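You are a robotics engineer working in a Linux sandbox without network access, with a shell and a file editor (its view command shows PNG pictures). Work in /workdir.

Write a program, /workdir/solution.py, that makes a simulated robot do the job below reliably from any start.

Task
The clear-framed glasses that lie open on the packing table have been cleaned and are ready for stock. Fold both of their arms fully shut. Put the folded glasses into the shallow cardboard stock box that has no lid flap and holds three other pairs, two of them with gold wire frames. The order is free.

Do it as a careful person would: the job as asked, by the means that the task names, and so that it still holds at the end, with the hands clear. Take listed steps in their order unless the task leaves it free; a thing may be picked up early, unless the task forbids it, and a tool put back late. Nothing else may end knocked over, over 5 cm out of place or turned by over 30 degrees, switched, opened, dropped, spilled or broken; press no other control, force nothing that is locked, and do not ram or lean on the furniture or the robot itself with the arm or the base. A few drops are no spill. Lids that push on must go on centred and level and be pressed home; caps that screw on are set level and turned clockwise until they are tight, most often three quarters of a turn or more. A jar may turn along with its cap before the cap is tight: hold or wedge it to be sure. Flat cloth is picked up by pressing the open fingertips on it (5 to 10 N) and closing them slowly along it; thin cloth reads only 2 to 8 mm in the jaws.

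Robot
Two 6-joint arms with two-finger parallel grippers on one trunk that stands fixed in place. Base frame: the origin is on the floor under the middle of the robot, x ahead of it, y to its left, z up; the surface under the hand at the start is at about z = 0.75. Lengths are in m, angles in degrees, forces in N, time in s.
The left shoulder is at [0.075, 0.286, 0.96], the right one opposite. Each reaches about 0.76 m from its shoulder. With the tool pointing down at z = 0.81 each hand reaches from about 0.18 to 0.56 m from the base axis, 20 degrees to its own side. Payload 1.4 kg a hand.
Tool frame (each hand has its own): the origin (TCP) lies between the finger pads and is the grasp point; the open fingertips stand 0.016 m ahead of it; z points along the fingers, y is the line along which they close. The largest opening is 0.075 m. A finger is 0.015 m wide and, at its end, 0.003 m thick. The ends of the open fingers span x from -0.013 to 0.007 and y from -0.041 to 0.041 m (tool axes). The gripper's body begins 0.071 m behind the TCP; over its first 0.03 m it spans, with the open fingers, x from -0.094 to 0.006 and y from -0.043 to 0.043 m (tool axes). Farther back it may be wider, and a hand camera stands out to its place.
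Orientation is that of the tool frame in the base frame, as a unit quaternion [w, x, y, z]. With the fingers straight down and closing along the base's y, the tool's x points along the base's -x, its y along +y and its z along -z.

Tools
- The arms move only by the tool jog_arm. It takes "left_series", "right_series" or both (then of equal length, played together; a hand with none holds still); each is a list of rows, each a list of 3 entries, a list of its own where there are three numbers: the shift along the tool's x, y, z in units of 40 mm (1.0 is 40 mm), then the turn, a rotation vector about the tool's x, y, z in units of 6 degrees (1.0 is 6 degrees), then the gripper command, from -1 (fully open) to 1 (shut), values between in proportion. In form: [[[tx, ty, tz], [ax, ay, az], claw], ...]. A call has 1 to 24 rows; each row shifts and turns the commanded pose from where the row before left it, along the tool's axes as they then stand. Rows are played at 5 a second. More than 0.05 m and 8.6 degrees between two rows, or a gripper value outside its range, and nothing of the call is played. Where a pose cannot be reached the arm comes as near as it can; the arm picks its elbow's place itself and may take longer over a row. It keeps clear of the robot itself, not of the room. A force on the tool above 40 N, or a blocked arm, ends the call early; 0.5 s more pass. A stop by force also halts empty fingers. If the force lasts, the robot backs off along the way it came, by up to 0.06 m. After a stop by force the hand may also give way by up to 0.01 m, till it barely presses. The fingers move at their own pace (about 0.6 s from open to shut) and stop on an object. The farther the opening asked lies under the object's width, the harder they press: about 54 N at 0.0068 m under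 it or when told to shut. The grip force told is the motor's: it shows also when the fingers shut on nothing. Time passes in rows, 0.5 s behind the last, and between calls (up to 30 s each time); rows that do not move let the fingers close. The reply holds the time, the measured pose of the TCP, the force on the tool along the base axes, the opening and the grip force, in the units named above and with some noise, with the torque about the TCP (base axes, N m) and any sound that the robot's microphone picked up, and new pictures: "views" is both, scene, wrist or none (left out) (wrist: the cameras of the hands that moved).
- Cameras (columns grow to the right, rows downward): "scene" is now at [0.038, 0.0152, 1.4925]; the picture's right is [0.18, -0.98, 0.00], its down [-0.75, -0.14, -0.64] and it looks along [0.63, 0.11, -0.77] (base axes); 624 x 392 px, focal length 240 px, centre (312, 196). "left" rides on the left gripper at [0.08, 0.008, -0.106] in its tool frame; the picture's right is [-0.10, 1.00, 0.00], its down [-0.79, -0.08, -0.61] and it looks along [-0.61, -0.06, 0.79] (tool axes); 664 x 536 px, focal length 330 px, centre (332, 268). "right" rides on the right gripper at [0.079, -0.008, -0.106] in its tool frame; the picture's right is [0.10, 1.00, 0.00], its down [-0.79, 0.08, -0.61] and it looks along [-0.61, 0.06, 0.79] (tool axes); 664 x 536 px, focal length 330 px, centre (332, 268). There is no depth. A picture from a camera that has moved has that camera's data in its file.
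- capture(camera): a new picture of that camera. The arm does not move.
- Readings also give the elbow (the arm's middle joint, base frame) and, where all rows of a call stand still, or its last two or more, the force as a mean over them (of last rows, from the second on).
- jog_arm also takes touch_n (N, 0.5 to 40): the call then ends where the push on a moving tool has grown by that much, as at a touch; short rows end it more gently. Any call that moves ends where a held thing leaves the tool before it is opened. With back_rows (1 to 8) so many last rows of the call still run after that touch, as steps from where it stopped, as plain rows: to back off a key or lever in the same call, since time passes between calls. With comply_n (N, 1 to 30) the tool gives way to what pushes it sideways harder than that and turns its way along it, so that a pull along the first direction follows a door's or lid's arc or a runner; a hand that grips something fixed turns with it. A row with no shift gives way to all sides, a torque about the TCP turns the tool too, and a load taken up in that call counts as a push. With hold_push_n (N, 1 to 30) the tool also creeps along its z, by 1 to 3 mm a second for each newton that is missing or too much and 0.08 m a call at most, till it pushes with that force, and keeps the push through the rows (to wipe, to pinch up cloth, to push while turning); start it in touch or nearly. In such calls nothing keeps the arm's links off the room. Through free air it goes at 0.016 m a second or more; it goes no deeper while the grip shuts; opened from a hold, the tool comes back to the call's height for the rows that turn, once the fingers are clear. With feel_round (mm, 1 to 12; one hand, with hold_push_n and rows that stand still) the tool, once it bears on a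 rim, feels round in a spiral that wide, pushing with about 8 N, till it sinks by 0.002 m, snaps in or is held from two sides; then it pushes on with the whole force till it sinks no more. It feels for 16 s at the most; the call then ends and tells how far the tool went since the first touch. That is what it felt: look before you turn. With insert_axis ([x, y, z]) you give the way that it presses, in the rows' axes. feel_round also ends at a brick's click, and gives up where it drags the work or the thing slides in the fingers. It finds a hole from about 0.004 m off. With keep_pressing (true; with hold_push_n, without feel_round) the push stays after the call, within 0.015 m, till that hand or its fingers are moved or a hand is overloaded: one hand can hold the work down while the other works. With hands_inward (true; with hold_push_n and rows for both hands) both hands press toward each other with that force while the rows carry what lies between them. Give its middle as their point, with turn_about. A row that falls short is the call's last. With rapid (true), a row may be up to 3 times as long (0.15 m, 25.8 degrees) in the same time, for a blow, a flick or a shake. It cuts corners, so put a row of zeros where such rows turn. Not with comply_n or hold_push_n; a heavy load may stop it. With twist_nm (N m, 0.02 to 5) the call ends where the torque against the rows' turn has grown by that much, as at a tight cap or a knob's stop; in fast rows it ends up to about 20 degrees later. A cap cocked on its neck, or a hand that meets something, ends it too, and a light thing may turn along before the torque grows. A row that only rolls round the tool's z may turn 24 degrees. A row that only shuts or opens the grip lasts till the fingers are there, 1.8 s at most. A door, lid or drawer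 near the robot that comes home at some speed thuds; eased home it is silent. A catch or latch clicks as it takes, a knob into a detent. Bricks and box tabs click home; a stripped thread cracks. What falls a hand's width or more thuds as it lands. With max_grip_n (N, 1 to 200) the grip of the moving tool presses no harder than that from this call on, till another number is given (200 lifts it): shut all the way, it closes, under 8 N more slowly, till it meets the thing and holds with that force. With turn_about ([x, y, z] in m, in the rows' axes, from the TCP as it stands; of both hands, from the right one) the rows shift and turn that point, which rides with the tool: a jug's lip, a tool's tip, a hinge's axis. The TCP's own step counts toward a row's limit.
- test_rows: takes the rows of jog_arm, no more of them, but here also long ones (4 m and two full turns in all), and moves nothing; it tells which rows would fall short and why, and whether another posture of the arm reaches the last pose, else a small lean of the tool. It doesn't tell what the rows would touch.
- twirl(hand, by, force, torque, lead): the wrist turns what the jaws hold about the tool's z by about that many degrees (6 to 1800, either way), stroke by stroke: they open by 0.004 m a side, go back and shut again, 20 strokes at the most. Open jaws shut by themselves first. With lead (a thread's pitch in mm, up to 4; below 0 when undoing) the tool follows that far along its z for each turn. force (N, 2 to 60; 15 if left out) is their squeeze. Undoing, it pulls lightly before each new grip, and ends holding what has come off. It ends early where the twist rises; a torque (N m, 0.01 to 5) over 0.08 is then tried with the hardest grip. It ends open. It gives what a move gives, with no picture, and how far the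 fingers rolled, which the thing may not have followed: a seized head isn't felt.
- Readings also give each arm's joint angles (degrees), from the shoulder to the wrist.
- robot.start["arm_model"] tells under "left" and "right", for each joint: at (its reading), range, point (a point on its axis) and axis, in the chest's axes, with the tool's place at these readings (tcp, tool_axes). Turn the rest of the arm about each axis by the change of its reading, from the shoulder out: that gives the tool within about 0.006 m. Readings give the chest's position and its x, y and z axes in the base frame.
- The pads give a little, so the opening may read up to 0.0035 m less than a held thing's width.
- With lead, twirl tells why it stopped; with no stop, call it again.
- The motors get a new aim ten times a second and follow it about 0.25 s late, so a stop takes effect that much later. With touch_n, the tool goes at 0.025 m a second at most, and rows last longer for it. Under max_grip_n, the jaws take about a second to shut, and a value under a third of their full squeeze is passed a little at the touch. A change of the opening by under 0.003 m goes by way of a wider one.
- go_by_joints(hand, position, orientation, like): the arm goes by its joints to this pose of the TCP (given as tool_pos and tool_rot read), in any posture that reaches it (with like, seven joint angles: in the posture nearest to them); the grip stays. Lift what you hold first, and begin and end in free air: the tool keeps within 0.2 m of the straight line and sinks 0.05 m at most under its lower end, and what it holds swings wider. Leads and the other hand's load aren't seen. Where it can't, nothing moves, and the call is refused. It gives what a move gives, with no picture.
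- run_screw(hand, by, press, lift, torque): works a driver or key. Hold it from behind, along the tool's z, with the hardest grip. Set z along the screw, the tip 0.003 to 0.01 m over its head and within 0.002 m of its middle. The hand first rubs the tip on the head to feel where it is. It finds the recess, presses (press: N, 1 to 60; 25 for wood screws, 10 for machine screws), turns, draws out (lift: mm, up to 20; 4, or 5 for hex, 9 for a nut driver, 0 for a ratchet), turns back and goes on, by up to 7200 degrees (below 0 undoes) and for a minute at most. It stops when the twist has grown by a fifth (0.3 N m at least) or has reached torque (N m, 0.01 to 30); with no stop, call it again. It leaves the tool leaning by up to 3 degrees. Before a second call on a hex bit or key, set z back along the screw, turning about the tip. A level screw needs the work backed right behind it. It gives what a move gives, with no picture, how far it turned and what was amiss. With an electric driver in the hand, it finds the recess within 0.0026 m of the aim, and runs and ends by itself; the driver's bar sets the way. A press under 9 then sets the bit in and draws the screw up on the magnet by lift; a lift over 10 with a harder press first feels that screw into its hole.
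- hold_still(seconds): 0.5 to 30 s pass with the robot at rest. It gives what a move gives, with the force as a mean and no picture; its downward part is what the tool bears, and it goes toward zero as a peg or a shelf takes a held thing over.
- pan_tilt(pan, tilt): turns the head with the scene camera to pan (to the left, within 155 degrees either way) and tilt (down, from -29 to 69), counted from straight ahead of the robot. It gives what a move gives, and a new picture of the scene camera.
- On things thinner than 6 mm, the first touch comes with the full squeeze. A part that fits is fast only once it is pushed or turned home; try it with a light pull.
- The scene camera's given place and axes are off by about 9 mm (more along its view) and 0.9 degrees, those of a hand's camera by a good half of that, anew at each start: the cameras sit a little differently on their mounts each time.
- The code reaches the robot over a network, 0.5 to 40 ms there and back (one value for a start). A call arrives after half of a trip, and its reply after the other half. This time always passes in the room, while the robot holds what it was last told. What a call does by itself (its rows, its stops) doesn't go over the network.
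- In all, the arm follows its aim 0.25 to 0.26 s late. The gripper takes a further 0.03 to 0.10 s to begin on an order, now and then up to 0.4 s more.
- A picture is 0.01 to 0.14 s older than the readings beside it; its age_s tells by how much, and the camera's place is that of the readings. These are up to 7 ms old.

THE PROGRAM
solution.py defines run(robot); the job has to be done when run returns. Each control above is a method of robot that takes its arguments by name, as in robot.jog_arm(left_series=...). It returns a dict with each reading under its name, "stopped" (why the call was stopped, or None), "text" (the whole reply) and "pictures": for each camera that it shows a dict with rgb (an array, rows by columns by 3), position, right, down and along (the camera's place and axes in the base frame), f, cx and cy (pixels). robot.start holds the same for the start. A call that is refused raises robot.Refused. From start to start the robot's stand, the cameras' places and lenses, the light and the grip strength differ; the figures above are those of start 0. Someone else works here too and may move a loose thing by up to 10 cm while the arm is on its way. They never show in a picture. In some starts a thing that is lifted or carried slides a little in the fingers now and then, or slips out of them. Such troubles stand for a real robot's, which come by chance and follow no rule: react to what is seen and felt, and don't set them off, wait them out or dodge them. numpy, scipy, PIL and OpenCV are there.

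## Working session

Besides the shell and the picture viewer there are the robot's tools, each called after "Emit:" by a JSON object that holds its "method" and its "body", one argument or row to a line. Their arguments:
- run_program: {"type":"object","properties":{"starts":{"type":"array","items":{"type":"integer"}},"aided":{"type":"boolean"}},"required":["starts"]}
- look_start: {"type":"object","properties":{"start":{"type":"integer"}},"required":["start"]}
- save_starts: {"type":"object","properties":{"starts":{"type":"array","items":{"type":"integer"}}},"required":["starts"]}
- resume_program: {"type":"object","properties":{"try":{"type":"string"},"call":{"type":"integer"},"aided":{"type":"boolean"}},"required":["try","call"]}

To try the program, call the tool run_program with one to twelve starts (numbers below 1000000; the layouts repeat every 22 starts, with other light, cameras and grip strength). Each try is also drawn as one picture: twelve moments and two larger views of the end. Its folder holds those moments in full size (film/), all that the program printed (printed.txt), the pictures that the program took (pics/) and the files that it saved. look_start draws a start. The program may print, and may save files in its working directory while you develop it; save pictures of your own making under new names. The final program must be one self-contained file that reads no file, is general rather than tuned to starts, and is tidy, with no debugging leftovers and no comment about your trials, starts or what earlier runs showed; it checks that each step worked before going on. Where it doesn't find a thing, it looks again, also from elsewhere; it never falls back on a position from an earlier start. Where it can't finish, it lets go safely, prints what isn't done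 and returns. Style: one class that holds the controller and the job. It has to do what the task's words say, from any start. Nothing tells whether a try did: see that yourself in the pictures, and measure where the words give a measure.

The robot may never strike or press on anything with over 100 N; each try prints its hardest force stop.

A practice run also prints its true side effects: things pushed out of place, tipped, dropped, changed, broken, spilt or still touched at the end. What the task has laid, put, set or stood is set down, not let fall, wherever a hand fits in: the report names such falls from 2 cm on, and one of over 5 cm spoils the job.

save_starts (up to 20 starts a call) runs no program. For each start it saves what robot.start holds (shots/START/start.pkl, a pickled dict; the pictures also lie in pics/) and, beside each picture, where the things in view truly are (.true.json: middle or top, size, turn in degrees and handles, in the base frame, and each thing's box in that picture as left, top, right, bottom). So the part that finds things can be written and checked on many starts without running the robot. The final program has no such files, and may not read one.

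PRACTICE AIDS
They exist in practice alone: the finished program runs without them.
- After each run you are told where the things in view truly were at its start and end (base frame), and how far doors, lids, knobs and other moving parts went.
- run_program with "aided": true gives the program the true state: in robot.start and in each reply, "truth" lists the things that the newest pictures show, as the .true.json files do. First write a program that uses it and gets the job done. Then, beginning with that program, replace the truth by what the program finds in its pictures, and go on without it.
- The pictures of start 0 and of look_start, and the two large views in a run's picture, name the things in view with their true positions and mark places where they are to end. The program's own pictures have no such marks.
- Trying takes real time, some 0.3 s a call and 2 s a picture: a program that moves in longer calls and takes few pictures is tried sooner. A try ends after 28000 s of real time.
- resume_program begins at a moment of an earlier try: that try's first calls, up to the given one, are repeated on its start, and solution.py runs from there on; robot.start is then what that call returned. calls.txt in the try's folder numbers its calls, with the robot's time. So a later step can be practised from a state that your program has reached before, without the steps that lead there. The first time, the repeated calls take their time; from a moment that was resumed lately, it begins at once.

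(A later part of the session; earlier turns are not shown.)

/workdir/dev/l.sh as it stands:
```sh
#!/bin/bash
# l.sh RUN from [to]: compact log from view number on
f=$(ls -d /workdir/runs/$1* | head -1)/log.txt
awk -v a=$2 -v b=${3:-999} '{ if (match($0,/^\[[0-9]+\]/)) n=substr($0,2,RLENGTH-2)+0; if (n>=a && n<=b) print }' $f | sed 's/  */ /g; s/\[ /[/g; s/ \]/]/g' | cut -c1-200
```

```bash
cd /workdir && cat src/d_job.py
```

```text
    def note(self, camera, seen, tag):
        pass

    def park(self, *hands):
        """Take the hands up and aside, out of the scene camera's way."""
        self.play({hand: self.swing(hand, Pose(np.array([0.36, 0.40 * SIDE_OF[hand], 1.12]), pointing(15, 62)))
                   for hand in hands})

    def prepare(self):
        """Park the hands and calibrate their cameras, trying other backgrounds where the fingers do not stand out."""
        self.opening = dict.fromkeys(HANDS, JAW_SPAN)
        self.park(*HANDS)
        for hand in HANDS:
            for yaw, lean in ((15, 62), (30, 75), (0, 50), (-10, 80), (45, 60)):
                pose = Pose(self.aim[hand].p, pointing(yaw * SIDE_OF[hand] if yaw != 15 else yaw, lean))
                if self.bend(hand, pose):
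                    self.play({hand: self.swing(hand, pose)})
                    if self.calibrate(hand, self.look(hand)):
                        break
        self.park(*HANDS)

    # ---------------------------------------------------------------- finding things

    def spot_box(self, camera):
        """The stock box in the scene camera's picture, or None."""
        box = match_box(camera, search_box(camera, grid([0.6, 0.1, TABLE_Z], 0.32, 0.008), range(-135, 45, 6)), (0.003, 1.0))
        self.note(camera, box, "scene box")
        return level(box.pose) if box.support > 0.7 else None

    def spot_glasses(self, camera):
        """The glasses on the table in the scene camera's picture, or None."""
        places = grid([0.52, 0.0, TABLE_Z], 0.4, 0.005)
        near = np.min([np.linalg.norm(places - self.shoulder(hand), axis=1) for hand in HANDS], axis=0) < 0.72
        places = places[near & (places[:, 0] > 0.25) & (box_distance(self.box, places) > 0.005)]
        sightings = []
        for face, folds in ((0, np.zeros(2)), (0, SHUT), (1, SHUT), (-1, SHUT)):
            trials = trials_on_table(resting(face, folds), places, range(0, 360, 8))
            sightings.append(match_glasses(camera, trials, folds, (0.003, 3.0, 20.0 if face == 0 else 4.0)))
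        glasses = max(sightings, key=lambda seen: seen.score)
        self.note(camera, glasses, "scene " + str([round(s.score) for s in sightings]))
        return glasses if glasses.support[0] > 0.7 else None

    def survey(self):
        """Look over the table, in other directions too if need be. Returns the picture, and the glasses or None."""
        self.box = None
        for pan, tilt in ((0, 54), (-25, 50), (25, 50)):
            self.robot.pan_tilt(pan=pan, tilt=tilt)
            camera = self.look("scene")
            self.box = self.box or self.spot_box(camera)
            glasses = self.box and self.spot_glasses(camera)
            if glasses:
                break
        if self.box is None:
            raise Trouble("the stock box is not to be seen")
        return camera, glasses

    def find(self, hand, glasses):
        """Find the glasses on the table with a hand's camera, near where they are thought to be."""
        camera, face = self.look(hand), facing(glasses.pose)
        yaws = azimuth(glasses.pose.R[:, 0]) + np.arange(-16, 17, 4)
        trials = trials_on_table(resting(face, glasses.folds), grid([*glasses.pose.p[:2], TABLE_Z], 0.06, 0.003), yaws)
        glasses = match_glasses(camera, trials, glasses.folds, (0.012, 5.0, 4.0 if face else 8.0))
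        self.note(camera, glasses, hand)
        if glasses.support[0] < 0.7:
            raise Trouble("the glasses are not where they were")
        return glasses

    def track(self, hand, glasses, slack, spread):
        """Measure the glasses anew with a hand's camera that has moved a little."""
        camera = self.look(hand)
        seen = match_glasses(camera, trials_near(camera, glasses.pose, slack), glasses.folds, spread)
        self.note(camera, seen, hand)
        if seen.support[0] < 0.6:
            raise Trouble(f"the {hand} camera has lost the glasses")
        return seen

    def find_box(self, camera):
        """Measure the box in a picture of the left camera that shows its near wall."""
        starts = [shifted(self.box, shift) for height in (-0.012, 0, 0.012) for shift in grid(height * UP, 0.045, 0.015)]
        box = match_box(camera, starts, (0.015, 3.0))
        self.note(camera, box, "left box")
        if box.support < 0.74:
            raise Trouble("the stock box is not where it was")
        self.box = box.pose

    def track_box(self, camera):
        """Follow the box in a picture of the left camera after a short move."""
        box = match_box(camera, [self.box], (0.004, 1.2), (8, 5, 3, 2))
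        self.note(camera, box, "left box")
        if box.support < 0.6:
            raise Trouble("the left camera has lost the stock box")
        self.box = box.pose

    def work_spot(self, camera, near):
        """A place of bare table close by, in easy reach of both hands and clear of the box.
        It is turned so that open arms would point at the left shoulder."""
        colour = cv2.medianBlur(camera.rgb, 9).astype(np.float32)
        bare = ((colour.max(axis=2) < 140) & (np.ptp(colour, axis=2) < 0.3 * colour.max(axis=2) + 4)).astype(np.float32)

        def cost(spot):
            clutter = 1 - sample(bare, project(camera, apply(spot, grid([0, 0.02, 0], 0.08, 0.02))), 0).mean()
            crowding = max(0.0, 0.12 - box_distance(self.box, apply(spot, grid([0, 0.07, 0], 0.08, 0.02))).min())
            return np.linalg.norm(spot.p - near) + clutter + 5 * crowding

        return min((Pose(self.shoulder("left") + reach * heading(bearing), turn(UP, bearing + 90))
                    for reach in (0.5, 0.525, 0.55) for bearing in range(-64, -30, 3)), key=cost)

    # ---------------------------------------------------------------- holding the glasses

    def ease(self, hand, frame, *poses):
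        """How easily the hand gets to these poses in that frame: the elbow's least bend, or 0 if the box is in the way."""
        poses = [compose(frame, pose) for pose in poses]
        points = np.vstack([apply(pose, HAND_POINTS) for pose in poses])
        low = points[points[:, 2] < TABLE_Z + BOX_HEIGHT + 0.008]
        return 0.0 if (box_distance(self.box, low) < 0.006).any() else min(self.bend(hand, *poses), EASY_BEND)

    def easiest(self, hand, grips, pose):
        """The first of these grips that is in easy reach with the glasses at this pose, else the best, or None."""
        ease = [self.ease(hand, pose, grip, above(grip, facing(pose), 0.07)) for grip in grips]
        return grips[int(np.argmax(ease))] if max(ease, default=0) > LEAST_BEND else None

    def take(self, hand, glasses, grips):
        """Come down on the glasses under the hand's camera, grip them in one of these ways and lift them."""
        face, grip = facing(glasses.pose), self.easiest(hand, grips, glasses.pose)
        self.opening[hand] = 0.068 if face else 0.03
        self.play({hand: self.swing(hand, compose(glasses.pose, above(grip, face, 0.07)))})
        glasses = self.find(hand, glasses)
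        grip = self.easiest(hand, grips, glasses.pose) or grip
        for height, spread in ((0.05, 0.012), (0.024, 0.005), (0.006, 0.003)):
            self.guide(hand, compose(glasses.pose, above(grip, face, height)))
            glasses = self.track(hand, glasses, 0.012, (spread, 500 * spread, 4.0))
        self.guide(hand, compose(glasses.pose, grip))
        self.table[hand] = footing(glasses).p[2]
        place = compose(inverse(self.tool(hand)), glasses.pose).p
        self.held = glasses._replace(pose=Pose(np.array([place[0], inverse(grip).p[1], place[2]]), grip.R.T), score=0.0)
        self.holder, self.grip_width, self.safe_place = hand, 0.046 if face else 0.004, glasses.pose
        self.jaws(hand, 0.0, GRIP_FORCE)
        self.carry(shifted(self.check_hold().pose, 0.014 * UP))
        return self.check_hold()

    def gripping(self):
        return 0.35 * self.grip_width < self.reply[self.holder + "_width"] < self.grip_width + 0.008

    def check_hold(self, folds=None, doubt=3.0, camera=None):
        """Make sure that the glasses are in the fingers, and follow them if they have slid. Returns them as seen."""
        hand, camera = self.holder, camera or self.look(self.holder)
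        if not self.gripping():
            raise Trouble(f"the glasses are not in the {hand} hand")
        folds, spread = self.held.folds if folds is None else folds, (0.002, 2.0, doubt)
        pose = compose(camera.tool, self.held.pose)
        seen = match_glasses(camera, [(pose.R, pose.p[None])], folds, spread)
        self.note(camera, seen, hand)
        if seen.support[0] < 0.8:
            slid = match_glasses(camera, trials_in_grip(camera.tool, self.held.pose), folds, spread)
            self.note(camera, slid, hand + " slid")
            if slid.support[0] > max(seen.support[0] + 0.15, 0.85) and slid.score > max(seen.score, 0.8 * self.held.score):
                seen, pose = slid, slid.pose
        if seen.support[0] < 0.4:
            raise Trouble(f"the {hand} camera has lost the glasses")
        score = seen.score if seen.support[0] > 0.85 else self.held.score
        self.held = seen._replace(pose=compose(inverse(camera.tool), pose), score=score)
        return seen._replace(pose=pose)

    def carry(self, *poses, step=0.015):
        self.guide(self.holder, *[compose(pose, inverse(self.held.pose)) for pose in poses], step=step, tolerance=0.0025)

    def put_down(self, pose):
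        """Lower the held glasses to this pose, the last bit yielding to what they meet, and let go."""
        self.carry(shifted(pose, 0.015 * UP))
        self.check_hold()
        self.carry(shifted(pose, 0.005 * UP), step=0.008)
        lowered = compose(pose, inverse(self.held.pose))
        self.lead(self.holder, self.plan(self.holder, self.tool(self.holder), [lowered], 0.003)[1])
        self.let_go()

    def let_go(self):
        """Open the fingers a little and draw them off the glasses."""
        hand, self.holder = self.holder, None
        self.jaws(hand, self.reply[hand + "_width"] + 0.016, GRIP_FORCE)
        back = UP if self.grip_width > 0.02 else compose(self.tool(hand), self.held.pose).R[:, 2]
        self.move(hand, shifted(self.aim[hand], 0.05 * back), shifted(self.aim[hand], 0.05 * back + 0.025 * UP), step=0.012)

    def fetch(self, glasses, spot, yaw):
        """Bring glasses that lie awkwardly to the work spot, and turn them as near to this yaw as a hand can."""
        face = facing(glasses.pose)
        grips = [clasping(lean, end, face) if face else pinching(lean, end)
                 for lean in (range(26, 57, 6) if face else range(15, 56, 10)) for end in (-1, 1)]
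        usable = {hand: [grip for grip in grips if self.easiest(hand, [grip], glasses.pose)] for hand in HANDS}
        for twist, flip, hand in itertools.product((0, 20, -20, 40, -40, 70, -70, 100, -100), (0, 180 * abs(face)), HANDS):
            goal = compose(Pose(spot.p, turn(UP, yaw + twist + flip)), resting(face, glasses.folds))
            grips = [grip for grip in usable[hand] if self.ease(hand, goal, grip, above(grip, face, 0.07)) >= EASY_BEND]
            if grips:
                glasses = self.take(hand, glasses, grips)
                goal = shifted(goal, (self.table[hand] - TABLE_Z) * UP)
                self.carry(shifted(glasses.pose, 0.02 * UP), shifted(goal, 0.03 * UP), step=0.02)
                self.put_down(goal)
                return self.park(hand)
        raise Trouble("the glasses are out of reach")

    # ---------------------------------------------------------------- folding

    def fold_arm(self, side):
        """Push one arm shut with the left fingertips while the right hand holds the frame."""
        k = (side + 1) // 2
        glasses = self.check_hold()
        at = glasses.folds[k] - 18
        self.move("left", compose(glasses.pose, STANDBY), compose(glasses.pose, shifted(pusher(side, at), [0, 0.04, 0.06])), step=0.03)
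        glasses = self.track("left", glasses, 0.036, (0.012, 5.0, 3.0))
        for height in (0.045, 0.0):
            self.guide("left", compose(glasses.pose, shifted(pusher(side, at), [0, 0, height])))
            glasses = self.track("left", glasses, 0.012, (0.008, 4.0, 3.0))
        lag = 0.0
        for goal in (40, 70, SHUT[k] - 4, SHUT[k] + 2, SHUT[k] + 3):
            if goal < self.held.folds[k] + 2 or self.held.folds[k] > SHUT[k] - 2.5:
                continue
            aim = goal + lag
            self.guide("left", *[compose(glasses.pose, pusher(side, fold)) for fold in np.r_[np.arange(at, aim, 7)[1:], aim]],
                       tolerance=0.003)
            at, folds = aim, self.held.folds.copy()
            folds[k] = min(goal, SHUT[k])
            folds = self.check_hold(folds, 8.0).folds
            lag = np.clip(at - folds[k], -5, 10)
            if at - folds[k] > 20:
                raise Trouble("the fingers have missed an arm of the glasses")
        self.move("left", *[compose(glasses.pose, shifted(pusher(side, at), away)) for away in ([0, 0.025, 0], [0, 0.07, 0.04])], step=0.015)

    def fold(self, glasses, spot):
        """Hold the frame at the work spot; fold the right arm, which lies under the other, and then the left one."""
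        self.take("right", glasses, FOLDING_GRIPS)
        spot = shifted(spot, (self.table["right"] - TABLE_Z) * UP)
        self.carry(compose(spot, FOLDING))
        self.safe_place = compose(spot, resting(0, self.held.folds))
        self.opening["left"] = 0.0
        self.play({"left": self.swing("left", compose(compose(spot, FOLDING), STANDBY))})
        for side in (1, -1, 1, -1):
            if self.check_hold(doubt=6.0).folds[(side + 1) // 2] < NEARLY_SHUT[(side + 1) // 2]:
                self.fold_arm(side)
        self.move("left", shifted(self.aim["left"], spot.R @ [0, 0.04, 0.04]))
        self.park("left")
        self.confirm_shut(self.check_hold(doubt=6.0))
        standing = compose(Pose(spot.p, turn(UP, azimuth(spot.p - self.shoulder("right")) + 100)), resting(0, SHUT))
        self.carry(shifted(standing, 0.022 * UP), step=0.02)
        self.put_down(standing)
        self.topple("right", self.held._replace(pose=standing))

    def confirm_shut(self, glasses):
        self.folded = (glasses.folds >= NEARLY_SHUT).all()
        if not self.folded:
            raise Trouble("the arms of the glasses are not fully shut")

    def topple(self, hand, glasses):
        """Nudge the standing, folded glasses over onto their arms, lenses up."""
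        self.opening[hand] = 0.066
        self.play({hand: self.swing(hand, compose(footing(glasses), toppler(0.03, 0.09)))})
        glasses = self.find(hand, glasses)
        for height in (0.065, 0.035):
            self.guide(hand, compose(footing(glasses), toppler(-0.028, height)), step=0.015)
            glasses = self.track(hand, glasses, 0.012, (0.005, 3.0, 3.0))
        self.confirm_shut(glasses)
        self.guide(hand, compose(footing(glasses), toppler(-0.02, 0.026)))
        self.guide(hand, compose(footing(glasses), toppler(0.03, 0.026)), step=0.005, tolerance=0.005)
        self.move(hand, shifted(self.aim[hand], 0.07 * UP))
        self.park(hand)

    # ---------------------------------------------------------------- stowing

    def berth(self, face, end, back=0.0, up=0.0):
        """Where the glasses go: lengthwise over the lenses of the pairs in the box, where they tip none of them."""
        along, across = np.sign(apply(inverse(self.box), self.shoulder("left"))[:2])
        thickness = 0.02 if face > 0 else 0.004
        place = np.array([(BERTH[0] + back) * along, BERTH[1] * across, STOCK_HEIGHT + thickness + up])
        return compose(compose(self.box, Pose(place, turn(UP, 90 + 90 * along))), inverse(lying(face, end)))

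    def stowing_grips(self, face):
        """The grips on flat-lying glasses with which the left hand gets them into the box."""
        bends = {(lean, end): self.bend("left", *[compose(self.berth(face, end, 0, up), clasping(lean, end, face)) for up in (0, 0.05)])
                 for lean in (32, 38, 44, 50, 56) for end in (1, -1)}
        least = max(min(max(bends.values()), 45), LEAST_BEND)
        return [clasping(*way, face) for way, bend in bends.items() if bend >= least]

    def stow(self, glasses, grips):
        """Take the flat-lying glasses by the rim of a lens and lay them into the box."""
        face = facing(glasses.pose)
        glasses = self.take("left", glasses, grips)
        self.confirm_shut(glasses)
        end = np.sign(inverse(self.held.pose).p[0])
        self.carry(Pose(np.r_[glasses.pose.p[:2], self.berth(face, end, 0, 0.055).p[2]], glasses.pose.R))
        self.check_hold()
        for back, up, measure in ((0.11, 0.055, self.find_box), (0.01, 0.04, self.track_box)):
            self.carry(self.berth(face, end, back, up), step=0.02)
            camera = self.look("left")
            self.check_hold(camera=camera)
            measure(camera)
        self.put_down(self.berth(face, end))

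    def inspect(self):
        """Look into the box with the left camera. Are the glasses lying in it?"""
        along = np.sign(apply(inverse(self.box), self.shoulder("left"))[0])
        self.opening["left"] = JAW_SPAN
        views = [compose(self.box, Pose(np.array([back * along, 0, 0.17]), pointing(90 + 90 * along, lean)))
                 for lean, back in itertools.product((25, 35, 45), (0.13, 0.17))]
        for view in [view for view in views if self.bend("left", view) > 35][:2]:
            self.play({"left": self.swing("left", view)})
            camera = self.look("left")
            self.find_box(camera)
            seen = match_glasses(camera, trials_in_box(self.box), SHUT, (0.008, 8.0, 4.0))
            self.note(camera, seen, "inspect")
            if seen.support[0] > 0.8 and seen.support[1:].min() > 0.6:
                self.park("left")
                return True
        self.park("left")
        return False

    # ---------------------------------------------------------------- the job

    def advance(self):
        """Do the next step that the state of things calls for. Returns whether the job is done."""
        camera, glasses = self.survey()
        if glasses is None:
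            if self.folded and self.inspect():
                return True
            raise Trouble("the glasses are not to be seen")
        spot, face = self.work_spot(camera, glasses.pose.p), facing(glasses.pose)
        yaw = azimuth(spot.R[:, 0])
        if face:
            grips = self.stowing_grips(face)
            if not grips:
                raise Trouble("the stock box is out of reach")
            if self.easiest("left", grips, glasses.pose):
                self.stow(glasses, grips)
                return self.inspect()
            self.fetch(glasses, spot, yaw + 90)
            return False
        for hand in ("right", "left"):
            if self.folded and self.ease(hand, footing(glasses), toppler(-0.03, 0.09), toppler(-0.03, 0.02), toppler(0.03, 0.02)) > 40:
                self.topple(hand, glasses)
                return False
        if self.easiest("right", FOLDING_GRIPS, glasses.pose):
            self.fold(glasses, spot)
        else:
            self.fetch(glasses, spot, yaw)
        return False

    def retreat(self, hand):
        """Take the load off a hand, draw it back along its fingers and park it."""
        now = self.tool(hand)
        if now.p[2] < 1.0:
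            clear = shifted(now, -0.05 * now.R[:, 2])
            self.move(hand, now, clear, shifted(clear, 0.04 * UP), step=0.012)
        self.park(hand)

    def recover(self):
        """After trouble: set down what is still held, where it last stood, and park the hands."""
        for hand in sorted(HANDS, key=lambda hand: hand == self.holder):
            try:
                if hand == self.holder and self.gripping():
                    now = compose(self.tool(hand), self.held.pose)
                    height = max(now.p[2], self.safe_place.p[2] + (0.1 if hand == "left" else 0.02))
                    self.carry(*[Pose(np.r_[pose.p[:2], height], pose.R) for pose in (now, self.safe_place)])
                    self.carry(shifted(self.safe_place, 0.004 * UP))
            except Trouble as trouble:
                print(f"While setting the glasses down: {trouble}.")
            try:
                if hand == self.holder:
                    self.let_go()
                self.retreat(hand)
            except Trouble as trouble:
                print(f"While drawing back: {trouble}.")

    def run(self):
        for step in [self.prepare] + [self.advance] * 10:
            try:
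                if step():
                    print("The glasses are folded and lie in the stock box.")
                    return
            except Trouble as trouble:
                print(f"Trouble: {trouble}.")
                self.recover()
        print("Not done: the glasses are " + ("folded, but " if self.folded else "not folded and ") + "not seen in the stock box.")
```

```bash
cd /workdir && cat dev/dbg.py dev/e7.py dev/s.sh dev/m.sh dev/mock.py; ls runs | tail -30
```

```text
import pickle, traceback
np.set_printoptions(precision=4, suppress=True, linewidth=170)


class Dev(Job):
    verbose = True
    def __init__(self, robot):
        super().__init__(robot)
        self.n = 0; self.truth = robot.start.get("truth")
        cap = robot.capture
        class R:
            def __getattr__(_, k): return getattr(robot, k)
            def capture(_, **kw):
                o = cap(**kw); self.truth = o.get("truth"); return o
        self.robot = R()

    def look(self, name):
        cam = super().look(name); self.n += 1
        c = (*cam[:5], None if cam.tool is None else tuple(cam.tool), cam.opening)
        pickle.dump((name, c, {k: v for k, v in self.reply.items() if k != "pictures"}, self.truth), open(f"v{self.n:02d}.pkl", "wb"))
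        return cam

    def tr(self):
        if not self.truth: return ""
        g = [t for t in self.truth if t["name"] == "clear glasses"]
        out = [f"G{t['centre']} y{t['yaw']} t{t['tilt']}" for t in g]
        for n in ("left temple arm", "right temple arm"):
            c = [t for t in self.truth if t["name"] == n and g and 0.06 < np.linalg.norm(np.array(t["pivot"]) - g[0]["centre"]) < 0.075]
            if c: out.append(f"{n[0]}={c[0]['now']}")
        return " ".join(out)

    def draw(self, cam, pts, tag):
        im = cam.rgb[:, :, ::-1].copy()
        for u, v in zip(project(cam, pts), visible(cam, pts)):
            cv2.circle(im, tuple(np.round(np.clip(u, -999, 999) * 8).astype(int)), 6, (0, 0, 255) if v else (255, 100, 0), -1, cv2.LINE_AA, 3)
        cv2.putText(im, f"{self.n} {tag}", (5, 20), 0, .6, (0, 255, 255), 2)
        cv2.imwrite(f"o{self.n:02d}.png", im)

    def calibrate(self, hand, cam):
        ok = super().calibrate(hand, cam); self.say(f"[{self.n}] calib {hand} {ok} {self.mount[hand].p}"); return ok

    def note(self, cam, s, tag):
        if len(s) == 3:
            self.draw(cam, apply(s[0], np.vstack([f + BOX_HEIGHT * UP - w * o for o, f in box_walls() for w in (0, BOX_WALL)])), tag)
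            tb = [t["top"] for t in self.truth or [] if t["name"] == "left stock box" and "top" in t]
            return self.say(f"[{self.n}] {tag} p{s[0].p} yaw {azimuth(s[0].R[:,0]):.1f} z{s[0].R[:,2].round(2)} sup {s[1]:.2f} | {tb}")
        self.draw(cam, apply(s.pose, wire(s.folds)[0]), tag)
        self.say(f"[{self.n}] t{self.reply['t']} {tag} p{s.pose.p} yaw {azimuth(s.pose.R[:,0]):.1f} z{s.pose.R[:,2].round(2)} x{s.pose.R[2,0]:.2f} folds{s.folds.round(1)} sup{s.support.round(2)} {s.score:.0f} | {self.tr()}")

    def say(self, text):
        open("log.txt", "a").write(text + "\n")

    def state(self, h, goal=None, tag=""):
        goal = goal or self.aim[h]; t = self.tool(h)
        self.say(f"   {tag} {h} p{t.p} err{(1e3*(t.p-goal.p)).round(1)} {np.degrees(rotvec(t.R@goal.R.T)).round(1)} lead{(1e3*(self.aim[h].p-goal.p)).round(0)} F{self.reply[h+'_force']} w{self.reply[h+'_width']} g{self.reply[h+'_grasp_force']} {self.reply['stopped'] or ''}")

    def guide(self, hand, *w, **k):
        try: super().guide(hand, *w, **k)
        finally: self.state(hand, w[-1])

    def jaws(self, hand, *a, **k):
        r = super().jaws(hand, *a, **k); self.state(hand, tag="jaws"); return r


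def _move(self, hand, *w, **k):
    try: Job.move(self, hand, *w, **k)
    finally:
        t = self.tool(hand)
        open("moves.txt", "a").write(f"n{self.n} t{self.reply['t']} {hand} aim{self.aim[hand].p} tool{t.p} d{(1e3*(t.p-self.aim[hand].p)).round(1)} rot{np.degrees(rotvec(t.R@self.aim[hand].R.T)).round(1)} F{self.reply[hand+'_force']} q{self.joints(hand)}\n")
Dev.move = _move


def _recover(self):
    self.say("!! " + traceback.format_exc().strip().split("\n")[-1]); Job.recover(self)
Dev.recover = _recover


def run(robot):
    j = Dev(robot)
    try: go(j)
    except Exception: j.say(traceback.format_exc()); print(traceback.format_exc()[-300:])

def go(j):
    j.run()
#!/bin/bash
# s.sh RUN from [to]: very compact log
/workdir/dev/l.sh $1 $2 $3 | sed -E 's/(0\.[0-9]{3})[0-9]/\1/g; s/ (err\[[^]]*\]) \[[^]]*\]/ \1/; s/<run_path>.Trouble: //; s/([^0-9])0\./\1./g; s/([0-9])\.0 /\1 /g; s/folds/f/; s/yaw /y/' | grep -v "scene box"
#!/bin/bash
# m.sh RUN ids [cols] [scale]
python3 /workdir/dev/mont.py $(ls -d /workdir/runs/$1* | head -1) $2 ${3:-4} 0,0,664,536 && python3 -c "
import cv2; im=cv2.imread('/workdir/tmp/a.png'); cv2.imwrite('/workdir/tmp/a.png',cv2.resize(im,None,fx=${4:-.6},fy=${4:-.6},interpolation=cv2.INTER_AREA))"
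import sys,pickle,glob
exec(''.join(open(f).read() for f in sorted(glob.glob('/workdir/src/*.py'))))
np.set_printoptions(precision=3,suppress=True,linewidth=170)
class _R: pass
def mock(s=0):
    r=_R(); r.start=pickle.load(open(f'/workdir/shots/{s}/start.pkl','rb')); return Job(r)
def load(run,i):
    n,c,r,t=pickle.load(open(glob.glob(f'/workdir/runs/{run}*')[0]+f'/v{i:02d}.pkl','rb'))
    if len(c)==5:
        tool=None
        if n!='scene':
            w,x,y,z=r[n+'_tool_rot']; tool=Pose(np.array(r[n+'_tool_pos']),Rotation.from_quat([x,y,z,w]).as_matrix())
        c=(*c,tool,r.get(n+'_width',0))
    elif c[5] is not None: c=(*c[:5],Pose(*c[5]),c[6])
    return Camera(*c),t
011_start3
012_start3
013_start3
014_start0
014_start1
015_start1
016_start1
017_start1
017_start5
018_start1
018_start17
019_start1
019_start17
020_start0
020_start1
021_start1
022_start0
022_start1
022_start2
022_start3
023_start4
023_start5
023_start6
023_start7
023_start8
023_start9
024_start6
025_start6
026_start6
027_start6
```

```bash
cd /workdir && dev/s.sh 023_start9 0 60
```

```text
[1] calib left True [.081 .008 -.105]
[2] calib right True [.077 -.008 -.105]
[3] t10.6 scene [103, 58, 16, 22] p[.575 -.089 .759] y50.3 z[-.09 .08 .99] x.00 f[4. .5] sup[1. 1. 1.] 103 | G[.568, -.089, .773] y-129 t84 l=4 r=.5
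[4] t23.9 right p[.566 -.085 .760] y51.1 z[-.04 .07 1.] x-.03 f[4.9 -.] sup[1. 1. .96] 86 | G[.568, -.089, .773] y-129 t84 l=4 r=.5
 right p[.557 -.101 .834] err[-.2 -.2 -.9] lead[4. 1. 10.] F[2.1, 1.7, -1.6] w.030 g.2 
[5] t27.9 right p[.566 -.087 .762] y50.8 z[-.04 .08 1.] x-.03 f[5. .] sup[1. 1. .95] 82 | G[.568, -.089, .773] y-129 t84 l=4 r=.5
 right p[.560 -.106 .812] err[.5 -.9 .8] lead[3. -1. 8.] F[2.7, 1.2, -.8] w.030 g.0 
[6] t31.8 right p[.566 -.088 .762] y50.9 z[-.06 .08 .99] x-.03 f[5.4 -1.2] sup[1. 1. 1.] 76 | G[.568, -.089, .773] y-129 t84 l=4 r=.5
 right p[.559 -.106 .792] err[-.6 .5 -1.1] lead[3. 4. 9.] F[-.4, .1, -1.5] w.030 g.0 
[7] t36.3 right p[.565 -.085 .761] y51 z[-.07 .07 1.] x-.01 f[5.6 -1.2] sup[1. 1. .94] 74 | G[.568, -.089, .773] y-129 t84 l=4 r=.5
 right p[.558 -.105 .785] err[-.9 -.4 -.3] lead[-4. 1. -9.] F[-2.2, -1.2, 1.7] w.030 g.1 
 jaws right p[.556 -.105 .781] err[2. -1.5 4.4] lead[. . .] F[-1.6, -.8, 1.2] w.003 g19.9 
[8] t41.9 right p[.563 -.083 .759] y54.1 z[-.05 .06 1.] x-.02 f[6.2 4.9] sup[1. 1. 1.] 54 | G[.566, -.087, .773] y-126 t85 l=5.5 r=5.5
 right p[.556 -.105 .796] err[-.1 . .8] lead[5. 6. 14.] F[-3.5, -1.7, -2.0] w.003 g19.1 
[9] t44.7 right p[.563 -.083 .774] y53.6 z[-.05 .06 1.] x-.02 f[5.7 6.] sup[1. 1. 1.] 54 | G[.566, -.088, .787] y-126 t85 l=5.5 r=5.5
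 right p[.479 -.078 .803] err[.7 .4 1.3] lead[-. 4. 8.] F[7.8, 3.4, -1.7] w.003 g12.7 
[10] t52.4 right p[.483 -.052 .783] y52.4 z[.19 -.07 .98] x-.06 f[4.3 38.5] sup[1. 1. .22] 32 | G[.486, -.059, .788] y-124 t100 l=6.3 r=4.8
[11] t53.6 right p[.483 -.052 .784] y52.9 z[.18 -.07 .98] x-.06 f[5.2 39.2] sup[1. 1. .28] 34 | G[.486, -.059, .788] y-124 t100 l=6.3 r=4.8
[12] t58 left p[.482 -.059 .773] y55.8 z[.33 .05 .94] x-.24 f[5.5 41.2] sup[.84 . .04] 28 | G[.486, -.059, .788] y-125 t100 l=6.4 r=4.7
 left p[.461 .030 .822] err[-.2 1. -1.5] lead[1. 1. -2.] F[-4.9, 2.4, 2.3] w.0 g40.2 
[13] t61.5 left p[.483 -.060 .773] y56.3 z[.33 .05 .94] x-.23 f[5.5 41.2] sup[.86 . .] 26 | G[.486, -.059, .788] y-125 t100 l=6.4 r=4.7
 left p[.448 .025 .783] err[1.1 -1.1 .6] lead[-11. 4. -17.] F[-.5, 1.9, 3.8] w.0 g40 
[14] t67.1 left p[.479 -.066 .771] y55.4 z[.34 .09 .94] x-.27 f[5.5 41.2] sup[.86 . .04] 27 | G[.484, -.063, .786] y-124 t97 l=6.4 r=3.9
 left p[.452 -.039 .777] err[-.9 -1.6 .2] lead[-9. 2. -17.] F[-4.8, 3.0, 4.2] w.0 g40 
[15] t71.6 right p[.484 -.057 .781] y52.4 z[.15 -.04 .99] x-.06 f[6. 72.7] sup[1. 1. .2] 32 | G[.486, -.065, .784] y-125 t96 l=9.5 r=26.8
 left p[.460 -.050 .775] err[-2.4 -1.8 .] lead[-8. 3. -17.] F[-4.4, 3.9, 4.9] w.0 g40.2 
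[16] t73.8 right p[.490 -.060 .780] y50 z[.11 -.01 .99] x-.06 f[6.7 91.] sup[1. 1. .88] 38 | G[.492, -.067, .784] y-128 t94 l=9.5 r=33.0
[17] t77 right p[.480 -.053 .783] y53.2 z[.19 -.07 .98] x-.06 f[7.2 88.] sup[1. 1. .] 31 | G[.482, -.059, .786] y-124 t100 l=9.6 r=19.5
[18] t78.2 right p[.479 -.053 .783] y53.5 z[.18 -.07 .98] x-.05 f[7.6 88.] sup[1. 1. .] 30 | G[.482, -.059, .786] y-124 t100 l=9.6 r=19.5
[19] t85.7 left p[.474 -.056 .773] y57.7 z[.23 .13 .96] x-.24 f[10.8 85.2] sup[.79 .83 .31] 37 | G[.482, -.059, .786] y-124 t100 l=9.6 r=19.5
 left p[.369 -.076 .848] err[-. -1. .1] lead[-1. 2. -6.] F[-.1, -.1, 3.1] w.0 g39.6 
[20] t90.6 left p[.475 -.057 .773] y56.9 z[.3 .11 .95] x-.26 f[9.9 82.7] sup[.78 1. .33] 42 | G[.482, -.059, .787] y-124 t100 l=9.7 r=19.5
 left p[.361 -.080 .811] err[-.5 -.8 .4] lead[-1. -3. -2.] F[-1.4, 2.9, 1.4] w.0 g40.1 
[21] t93.7 left p[.473 -.057 .773] y56.7 z[.31 .12 .94] x-.28 f[10.5 82.2] sup[.77 1. .45] 40 | G[.482, -.059, .787] y-124 t100 l=9.7 r=19.4
 left p[.405 -.040 .793] err[1.2 -.9 -1.] lead[1. . -3.] F[-.2, -.5, .4] w.0 g39.9 
[22] t98.6 right p[.481 -.052 .782] y51.6 z[.17 -.08 .98] x-.05 f[29.6 88.] sup[1. .75 .] 26 | G[.482, -.059, .787] y-124 t100 l=35.9 r=19.4
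 left p[.451 -.043 .778] err[.7 1.3 -.9] lead[1. . -2.] F[-4.1, 2.6, 1.1] w.0 g40.2 
[23] t102.2 right p[.479 -.052 .782] y51 z[.18 -.13 .97] x-.02 f[69.5 73.] sup[.95 .91 .25] 34 | G[.483, -.058, .787] y-124 t100 l=72.1 r=19.4
 left p[.462 -.051 .775] err[.2 1.2 -.7] lead[1. 1. -3.] F[-4.4, 3.3, .6] w.0 g40.1 
[24] t104.3 right p[.479 -.052 .782] y50.7 z[.14 -.09 .99] x-.02 f[80.7 68.8] sup[.73 1. .31] 24 | G[.483, -.058, .787] y-124 t100 l=82.1 r=19.4
[24] t104.3 right slid p[.475 -.055 .775] y54.6 z[.31 .1 .94] x-.27 f[80.5 8.3] sup[1. 1. .64] 41 | G[.483, -.058, .787] y-124 t100 l=82.1 r=19.4
 left p[.467 -.055 .773] err[-1.2 1.7 -1.7] lead[-. 1. -4.] F[-2.9, 3.1, 2.0] w.0 g40.4 
[25] t106.5 right p[.474 -.055 .774] y54.7 z[.31 .07 .95] x-.24 f[84.3 7.9] sup[1. 1. .59] 42 | G[.484, -.059, .788] y-124 t100 l=85 r=19.4
[26] t109.7 right p[.474 -.054 .774] y54.7 z[.27 .08 .96] x-.23 f[84.5 16.6] sup[.91 1. .95] 50 | G[.484, -.059, .788] y-124 t100 l=85 r=19.4
[27] t110.9 right p[.474 -.054 .774] y54.3 z[.28 .07 .96] x-.23 f[84.1 19.] sup[.96 1. .95] 53 | G[.484, -.059, .788] y-124 t100 l=85 r=19.4
[28] t117.4 left p[.481 -.060 .772] y58.1 z[.3 .07 .95] x-.22 f[84.6 17.9] sup[.95 1. 1.] 70 | G[.484, -.058, .788] y-124 t100 l=85 r=19.4
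 left p[.464 .051 .816] err[.9 .8 -.3] lead[2. -2. -1.] F[-5.4, 1.7, 3.1] w.0 g40.3 
[29] t120.8 left p[.481 -.063 .772] y57.6 z[.31 .07 .95] x-.24 f[84.2 18.3] sup[.97 1. 1.] 68 | G[.484, -.058, .788] y-124 t100 l=85 r=19.3
 left p[.450 .045 .773] err[-.8 -.3 -1.3] lead[-5. -1. -4.] F[.3, .3, 1.6] w.0 g40.2 
[30] t125 left p[.482 -.063 .773] y59.6 z[.29 .08 .95] x-.22 f[84.6 16.4] sup[.93 1. 1.] 66 | G[.484, -.058, .788] y-124 t100 l=85 r=19.3
 left p[.439 -.002 .781] err[-.3 .3 .] lead[-. -. -4.] F[-1.6, 1.9, 1.3] w.0 g39.9 
[31] t129.3 right p[.475 -.054 .775] y54.8 z[.32 .04 .95] x-.22 f[84.2 45.4] sup[1. 1. 1.] 56 | G[.484, -.058, .789] y-124 t100 l=85 r=40.1
 left p[.450 -.032 .780] err[-.2 -.2 .1] lead[-1. -2. -2.] F[-2.1, 1.9, 1.7] w.0 g39.9 
[32] t132.3 right p[.475 -.054 .777] y55.1 z[.34 .04 .94] x-.23 f[84.2 66.8] sup[1. 1. 1.] 51 | G[.484, -.058, .789] y-124 t100 l=85 r=63.6
 left p[.463 -.047 .774] err[-.9 1.1 -3.] lead[7. -9. 15.] F[-.4, .8, -1.9] w.0 g39.6 
[33] t136.9 right p[.478 -.054 .777] y55.4 z[.33 .07 .94] x-.25 f[84.8 73.9] sup[1. 1. 1.] 45 | G[.487, -.06, .789] y-125 t99 l=85 r=72.1
 left p[.476 -.054 .766] err[-4.9 4.5 -7.1] lead[13. -10. 23.] F[-5.4, 3.1, -1.5] w.0 g39.5 
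!! something holds the left hand back
 right p[.469 -.077 .806] err[-.7 -.2 -.4] lead[-1. 3. 6.] F[6.5, 2.3, -3.3] w.003 g12.6 
 right p[.469 -.077 .789] err[-1.6 .3 -1.1] lead[-4. 2. -6.] F[.2, .0, 2.7] w.003 g11.7 
 jaws right p[.469 -.077 .789] err[2.6 -1.5 4.9] lead[. . .] F[-1.0, -.4, 2.2] w.019 g.1 
[34] t163.6 scene [95, 80, 50, 54] p[.482 -.060 .759] y51.5 z[-.23 .17 .96] x.01 f[83.7 72.8] sup[1. 1. 1.] 95 | G[.478, -.059, .771] y-127 t73 l=85 r=72.0
[35] t177.1 right p[.474 -.059 .765] y51.4 z[-.19 .21 .96] x-.05 f[84.4 73.4] sup[1. 1. .96] 86 | G[.478, -.059, .771] y-127 t73 l=85 r=72.0
 right p[.457 -.063 .840] err[1. -.3 .1] lead[1. 2. -2.] F[-.8, -1.4, -1.5] w.029 g.2 
[36] t179.3 right p[.473 -.058 .766] y51.4 z[-.19 .22 .96] x-.05 f[84.3 73.8] sup[1. 1. .96] 86 | G[.478, -.059, .771] y-127 t73 l=85 r=72.0
 right p[.461 -.066 .817] err[.9 .5 .6] lead[4. 4. 10.] F[-2.5, -2.2, -2.7] w.029 g.1 
[37] t184 right p[.472 -.059 .768] y51.3 z[-.19 .23 .95] x-.06 f[84.2 74.1] sup[.98 1. .95] 80 | G[.478, -.059, .771] y-127 t73 l=85 r=72.0
 right p[.461 -.071 .802] err[-1.8 -.2 1.1] lead[-5. -3. -7.] F[.7, .6, 1.1] w.029 g.0 
[38] t189.2 right p[.472 -.060 .767] y51.2 z[-.19 .23 .95] x-.06 f[84.3 74.2] sup[.97 1. .95] 76 | G[.478, -.059, .771] y-127 t73 l=85 r=72.0
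 right p[.464 -.074 .796] err[.2 -.2 .7] lead[4. 1. 10.] F[.0, .0, -2.7] w.029 g.1 
 jaws right p[.465 -.074 .797] err[-2.8 -1.2 -7.5] lead[. . .] F[2.0, 2.3, -.5] w.003 g24.5 
[39] t195.6 right p[.472 -.062 .769] y53.4 z[-.19 .21 .96] x-.06 f[84.2 74.8] sup[1. 1. 1.] 50 | G[.478, -.059, .772] y-124 t73 l=85 r=72.1
 right p[.465 -.074 .813] err[.4 .4 1.4] lead[4. 2. 10.] F[1.9, 2.1, -1.3] w.003 g24.3 
[40] t198.3 right p[.473 -.062 .785] y53.4 z[-.19 .21 .96] x-.05 f[84.1 74.7] sup[1. 1. 1.] 50 | G[.478, -.058, .787] y-125 t72 l=85 r=71.9
 right p[.481 -.076 .812] err[.2 -.3 1.] lead[1. -1. -2.] F[2.2, 2.3, .1] w.003 g23.5 
[41] t205.4 right p[.480 -.055 .788] y51.6 z[.14 -.14 .98] x.02 f[84. 74.6] sup[1. 1. 1.] 50 | G[.488, -.053, .792] y-128 t99 l=85 r=71.9
[42] t206.6 right p[.480 -.055 .788] y51.7 z[.14 -.14 .98] x.02 f[84.1 74.7] sup[1. 1. 1.] 50 | G[.488, -.053, .792] y-128 t99 l=85 r=71.9
[43] t211 left p[.486 -.050 .777] y49.6 z[.13 -.17 .98] x.04 f[84.1 72.8] sup[.94 1. 1.] 98 | G[.488, -.053, .792] y-128 t99 l=85 r=71.9
 left p[.462 -.014 .833] err[.2 -.6 .3] lead[-1. -2. -3.] F[-6.2, 4.1, 2.1] w.0 g40 
[44] t214.6 left p[.486 -.053 .777] y50 z[.12 -.15 .98] x.04 f[83. 72.2] sup[.93 1. 1.] 84 | G[.488, -.054, .792] y-128 t99 l=85 r=71.9
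 left p[.455 -.008 .787] err[-.2 1.4 -.1] lead[-3. 3. -5.] F[1.1, -.9, 1.3] w.0 g39.9 
[45] t217.9 left p[.487 -.050 .778] y49.8 z[.12 -.17 .98] x.06 f[84.4 71.9] sup[.94 1. 1.] 89 | G[.488, -.054, .792] y-128 t99 l=85 r=71.9
 left p[.471 -.034 .779] err[-1.5 1.4 -3.1] lead[8. -11. 24.] F[1.3, -1.2, -3.9] w.0 g39.9 
[46] t224.9 right p[.482 -.056 .788] y51.4 z[.14 -.13 .98] x.02 f[83.8 74.5] sup[1. 1. 1.] 50 | G[.489, -.055, .792] y-128 t99 l=85 r=72.0
 left p[.484 -.043 .772] err[-4. 3.6 -6.3] lead[14. -15. 26.] F[-6.6, 4.0, -1.7] w.0 g39.9 
!! something holds the left hand back
 right p[.473 -.068 .814] err[.8 .4 -.6] lead[2. 2. 7.] F[7.3, 3.8, -1.3] w.003 g24.1 
 right p[.472 -.069 .797] err[.2 -.2 -1.] lead[-3. -. -6.] F[-5.0, -5.9, 1.8] w.003 g24.1 
 jaws right p[.473 -.069 .798] err[4. -.6 5.6] lead[. . .] F[.1, -1.2, -.5] w.019 g.1 
[47] t253.1 scene [92, 78, 51, 49] p[.491 -.052 .758] y53.2 z[-.21 .18 .96] x-.02 f[83.8 73.] sup[1. 1. 1.] 92 | G[.486, -.051, .771] y-125 t73 l=85 r=72.0
[48] t266.3 right p[.481 -.052 .768] y53.7 z[-.17 .22 .96] x-.08 f[84.6 74.1] sup[.98 1. 1.] 84 | G[.486, -.051, .771] y-125 t73 l=85 r=72.0
 right p[.466 -.055 .843] err[.4 -.5 -.5] lead[-1. 2. -3.] F[-4.4, -5.0, -1.0] w.029 g.0 
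[49] t268.5 right p[.481 -.051 .767] y53.7 z[-.19 .23 .95] x-.07 f[84.4 73.9] sup[.98 1. .96] 88 | G[.486, -.051, .771] y-125 t73 l=85 r=72.0
 right p[.469 -.059 .816] err[.2 -.3 -1.2] lead[3. 2. 8.] F[1.8, 1.4, -1.6] w.029 g.1 
[50] t272.4 right p[.482 -.052 .766] y53.5 z[-.18 .2 .96] x-.06 f[84.1 73.9] sup[1. 1. 1.] 82 | G[.486, -.051, .771] y-125 t73 l=85 r=72.0
 right p[.474 -.065 .798] err[-. -.3 -1.2] lead[4. 2. 8.] F[-2.1, -1.3, -2.0] w.029 g.1 
[51] t276.1 right p[.482 -.052 .764] y54 z[-.17 .18 .97] x-.05 f[83.9 73.7] sup[1. 1. 1.] 74 | G[.486, -.051, .771] y-125 t73 l=85 r=72.0
 right p[.476 -.067 .790] err[.1 -.3 -.7] lead[-2. -2. -5.] F[-1.9, -.5, 1.8] w.029 g.1 
 jaws right p[.476 -.067 .789] err[1.8 .6 3.4] lead[. . .] F[-2.9, -1.7, .4] w.003 g19.1 
[52] t281.6 right p[.482 -.053 .763] y55.9 z[-.15 .16 .98] x-.05 f[83.6 72.7] sup[1. 1. .93] 46 | G[.485, -.051, .772] y-122 t76 l=84.8 r=71.5
 right p[.474 -.069 .802] err[-1.9 -1.3 -1.] lead[2. 2. 11.] F[-3.4, -1.5, -2.2] w.003 g19.5 
[53] t284.3 right p[.480 -.054 .776] y56 z[-.14 .16 .98] x-.05 f[83.7 72.7] sup[1. 1. .93] 46 | G[.483, -.053, .784] y-122 t76 l=84.8 r=71.5
 right p[.481 -.075 .808] err[.9 .7 1.9] lead[1. 1. -.] F[-11.1, -4.2, .1] w.003 g18.9 
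[54] t291.4 right p[.481 -.053 .787] y51.6 z[.14 -.14 .98] x.03 f[83.5 72.7] sup[1. 1. .93] 46 | G[.489, -.055, .796] y-128 t100 l=84.8 r=71.5
[55] t292.6 right p[.481 -.053 .787] y51.5 z[.14 -.14 .98] x.03 f[83.4 72.7] sup[1. 1. .93] 46 | G[.489, -.055, .796] y-128 t100 l=84.8 r=71.5
[56] t296.9 left p[.488 -.051 .781] y50.1 z[.12 -.17 .98] x.05 f[83.7 72.] sup[.92 1. 1.] 94 | G[.489, -.055, .796] y-128 t100 l=84.8 r=71.5
 left p[.461 -.013 .837] err[. -.3 -.7] lead[-1. -3. 7.] F[3.4, -1.0, -4.0] w.0 g40.3 
[57] t301.8 left p[.488 -.054 .782] y51.2 z[.12 -.16 .98] x.06 f[83.1 71.7] sup[.89 1. 1.] 83 | G[.489, -.055, .796] y-128 t100 l=84.9 r=71.5
 left p[.455 -.007 .794] err[.6 1.3 .8] lead[-. 3. -3.] F[.1, -.3, 1.6] w.0 g40 
[58] t305.2 left p[.487 -.051 .783] y49.6 z[.12 -.18 .98] x.06 f[84.3 72.1] sup[.92 1. 1.] 86 | G[.489, -.055, .796] y-128 t100 l=84.9 r=71.6
 left p[.472 -.034 .784] err[-1.3 1.3 -3.2] lead[4. -13. 24.] F[3.2, .4, -4.3] w.0 g39.9 
[59] t312.3 right p[.482 -.054 .787] y51.2 z[.14 -.14 .98] x.02 f[83.4 72.9] sup[1. 1. .93] 46 | G[.489, -.056, .796] y-128 t100 l=85 r=71.9
 left p[.486 -.044 .777] err[-2.3 3.5 -5.7] lead[16. -12. 28.] F[-.4, .8, -1.2] w.0 g40.4 
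!! something holds the left hand back
 right p[.473 -.069 .812] err[-.2 -.3 -.1] lead[. 2. 7.] F[7.9, 4.6, -1.6] w.003 g18.5 
 right p[.473 -.069 .793] err[-.2 .4 -.5] lead[-3. . -7.] F[.2, -.4, 2.1] w.003 g18.3 
 jaws right p[.472 -.069 .791] err[2.6 -.2 4.7] lead[. . .] F[-.8, -1.5, .3] w.019 g.0 
[60] t339.4 scene [97, 77, 47, 46] p[.486 -.054 .758] y53.1 z[-.22 .18 .96] x-.01 f[84. 73.1] sup[1. 1. 1.] 97 | G[.481, -.053, .771] y-125 t73 l=85 r=72.0
```

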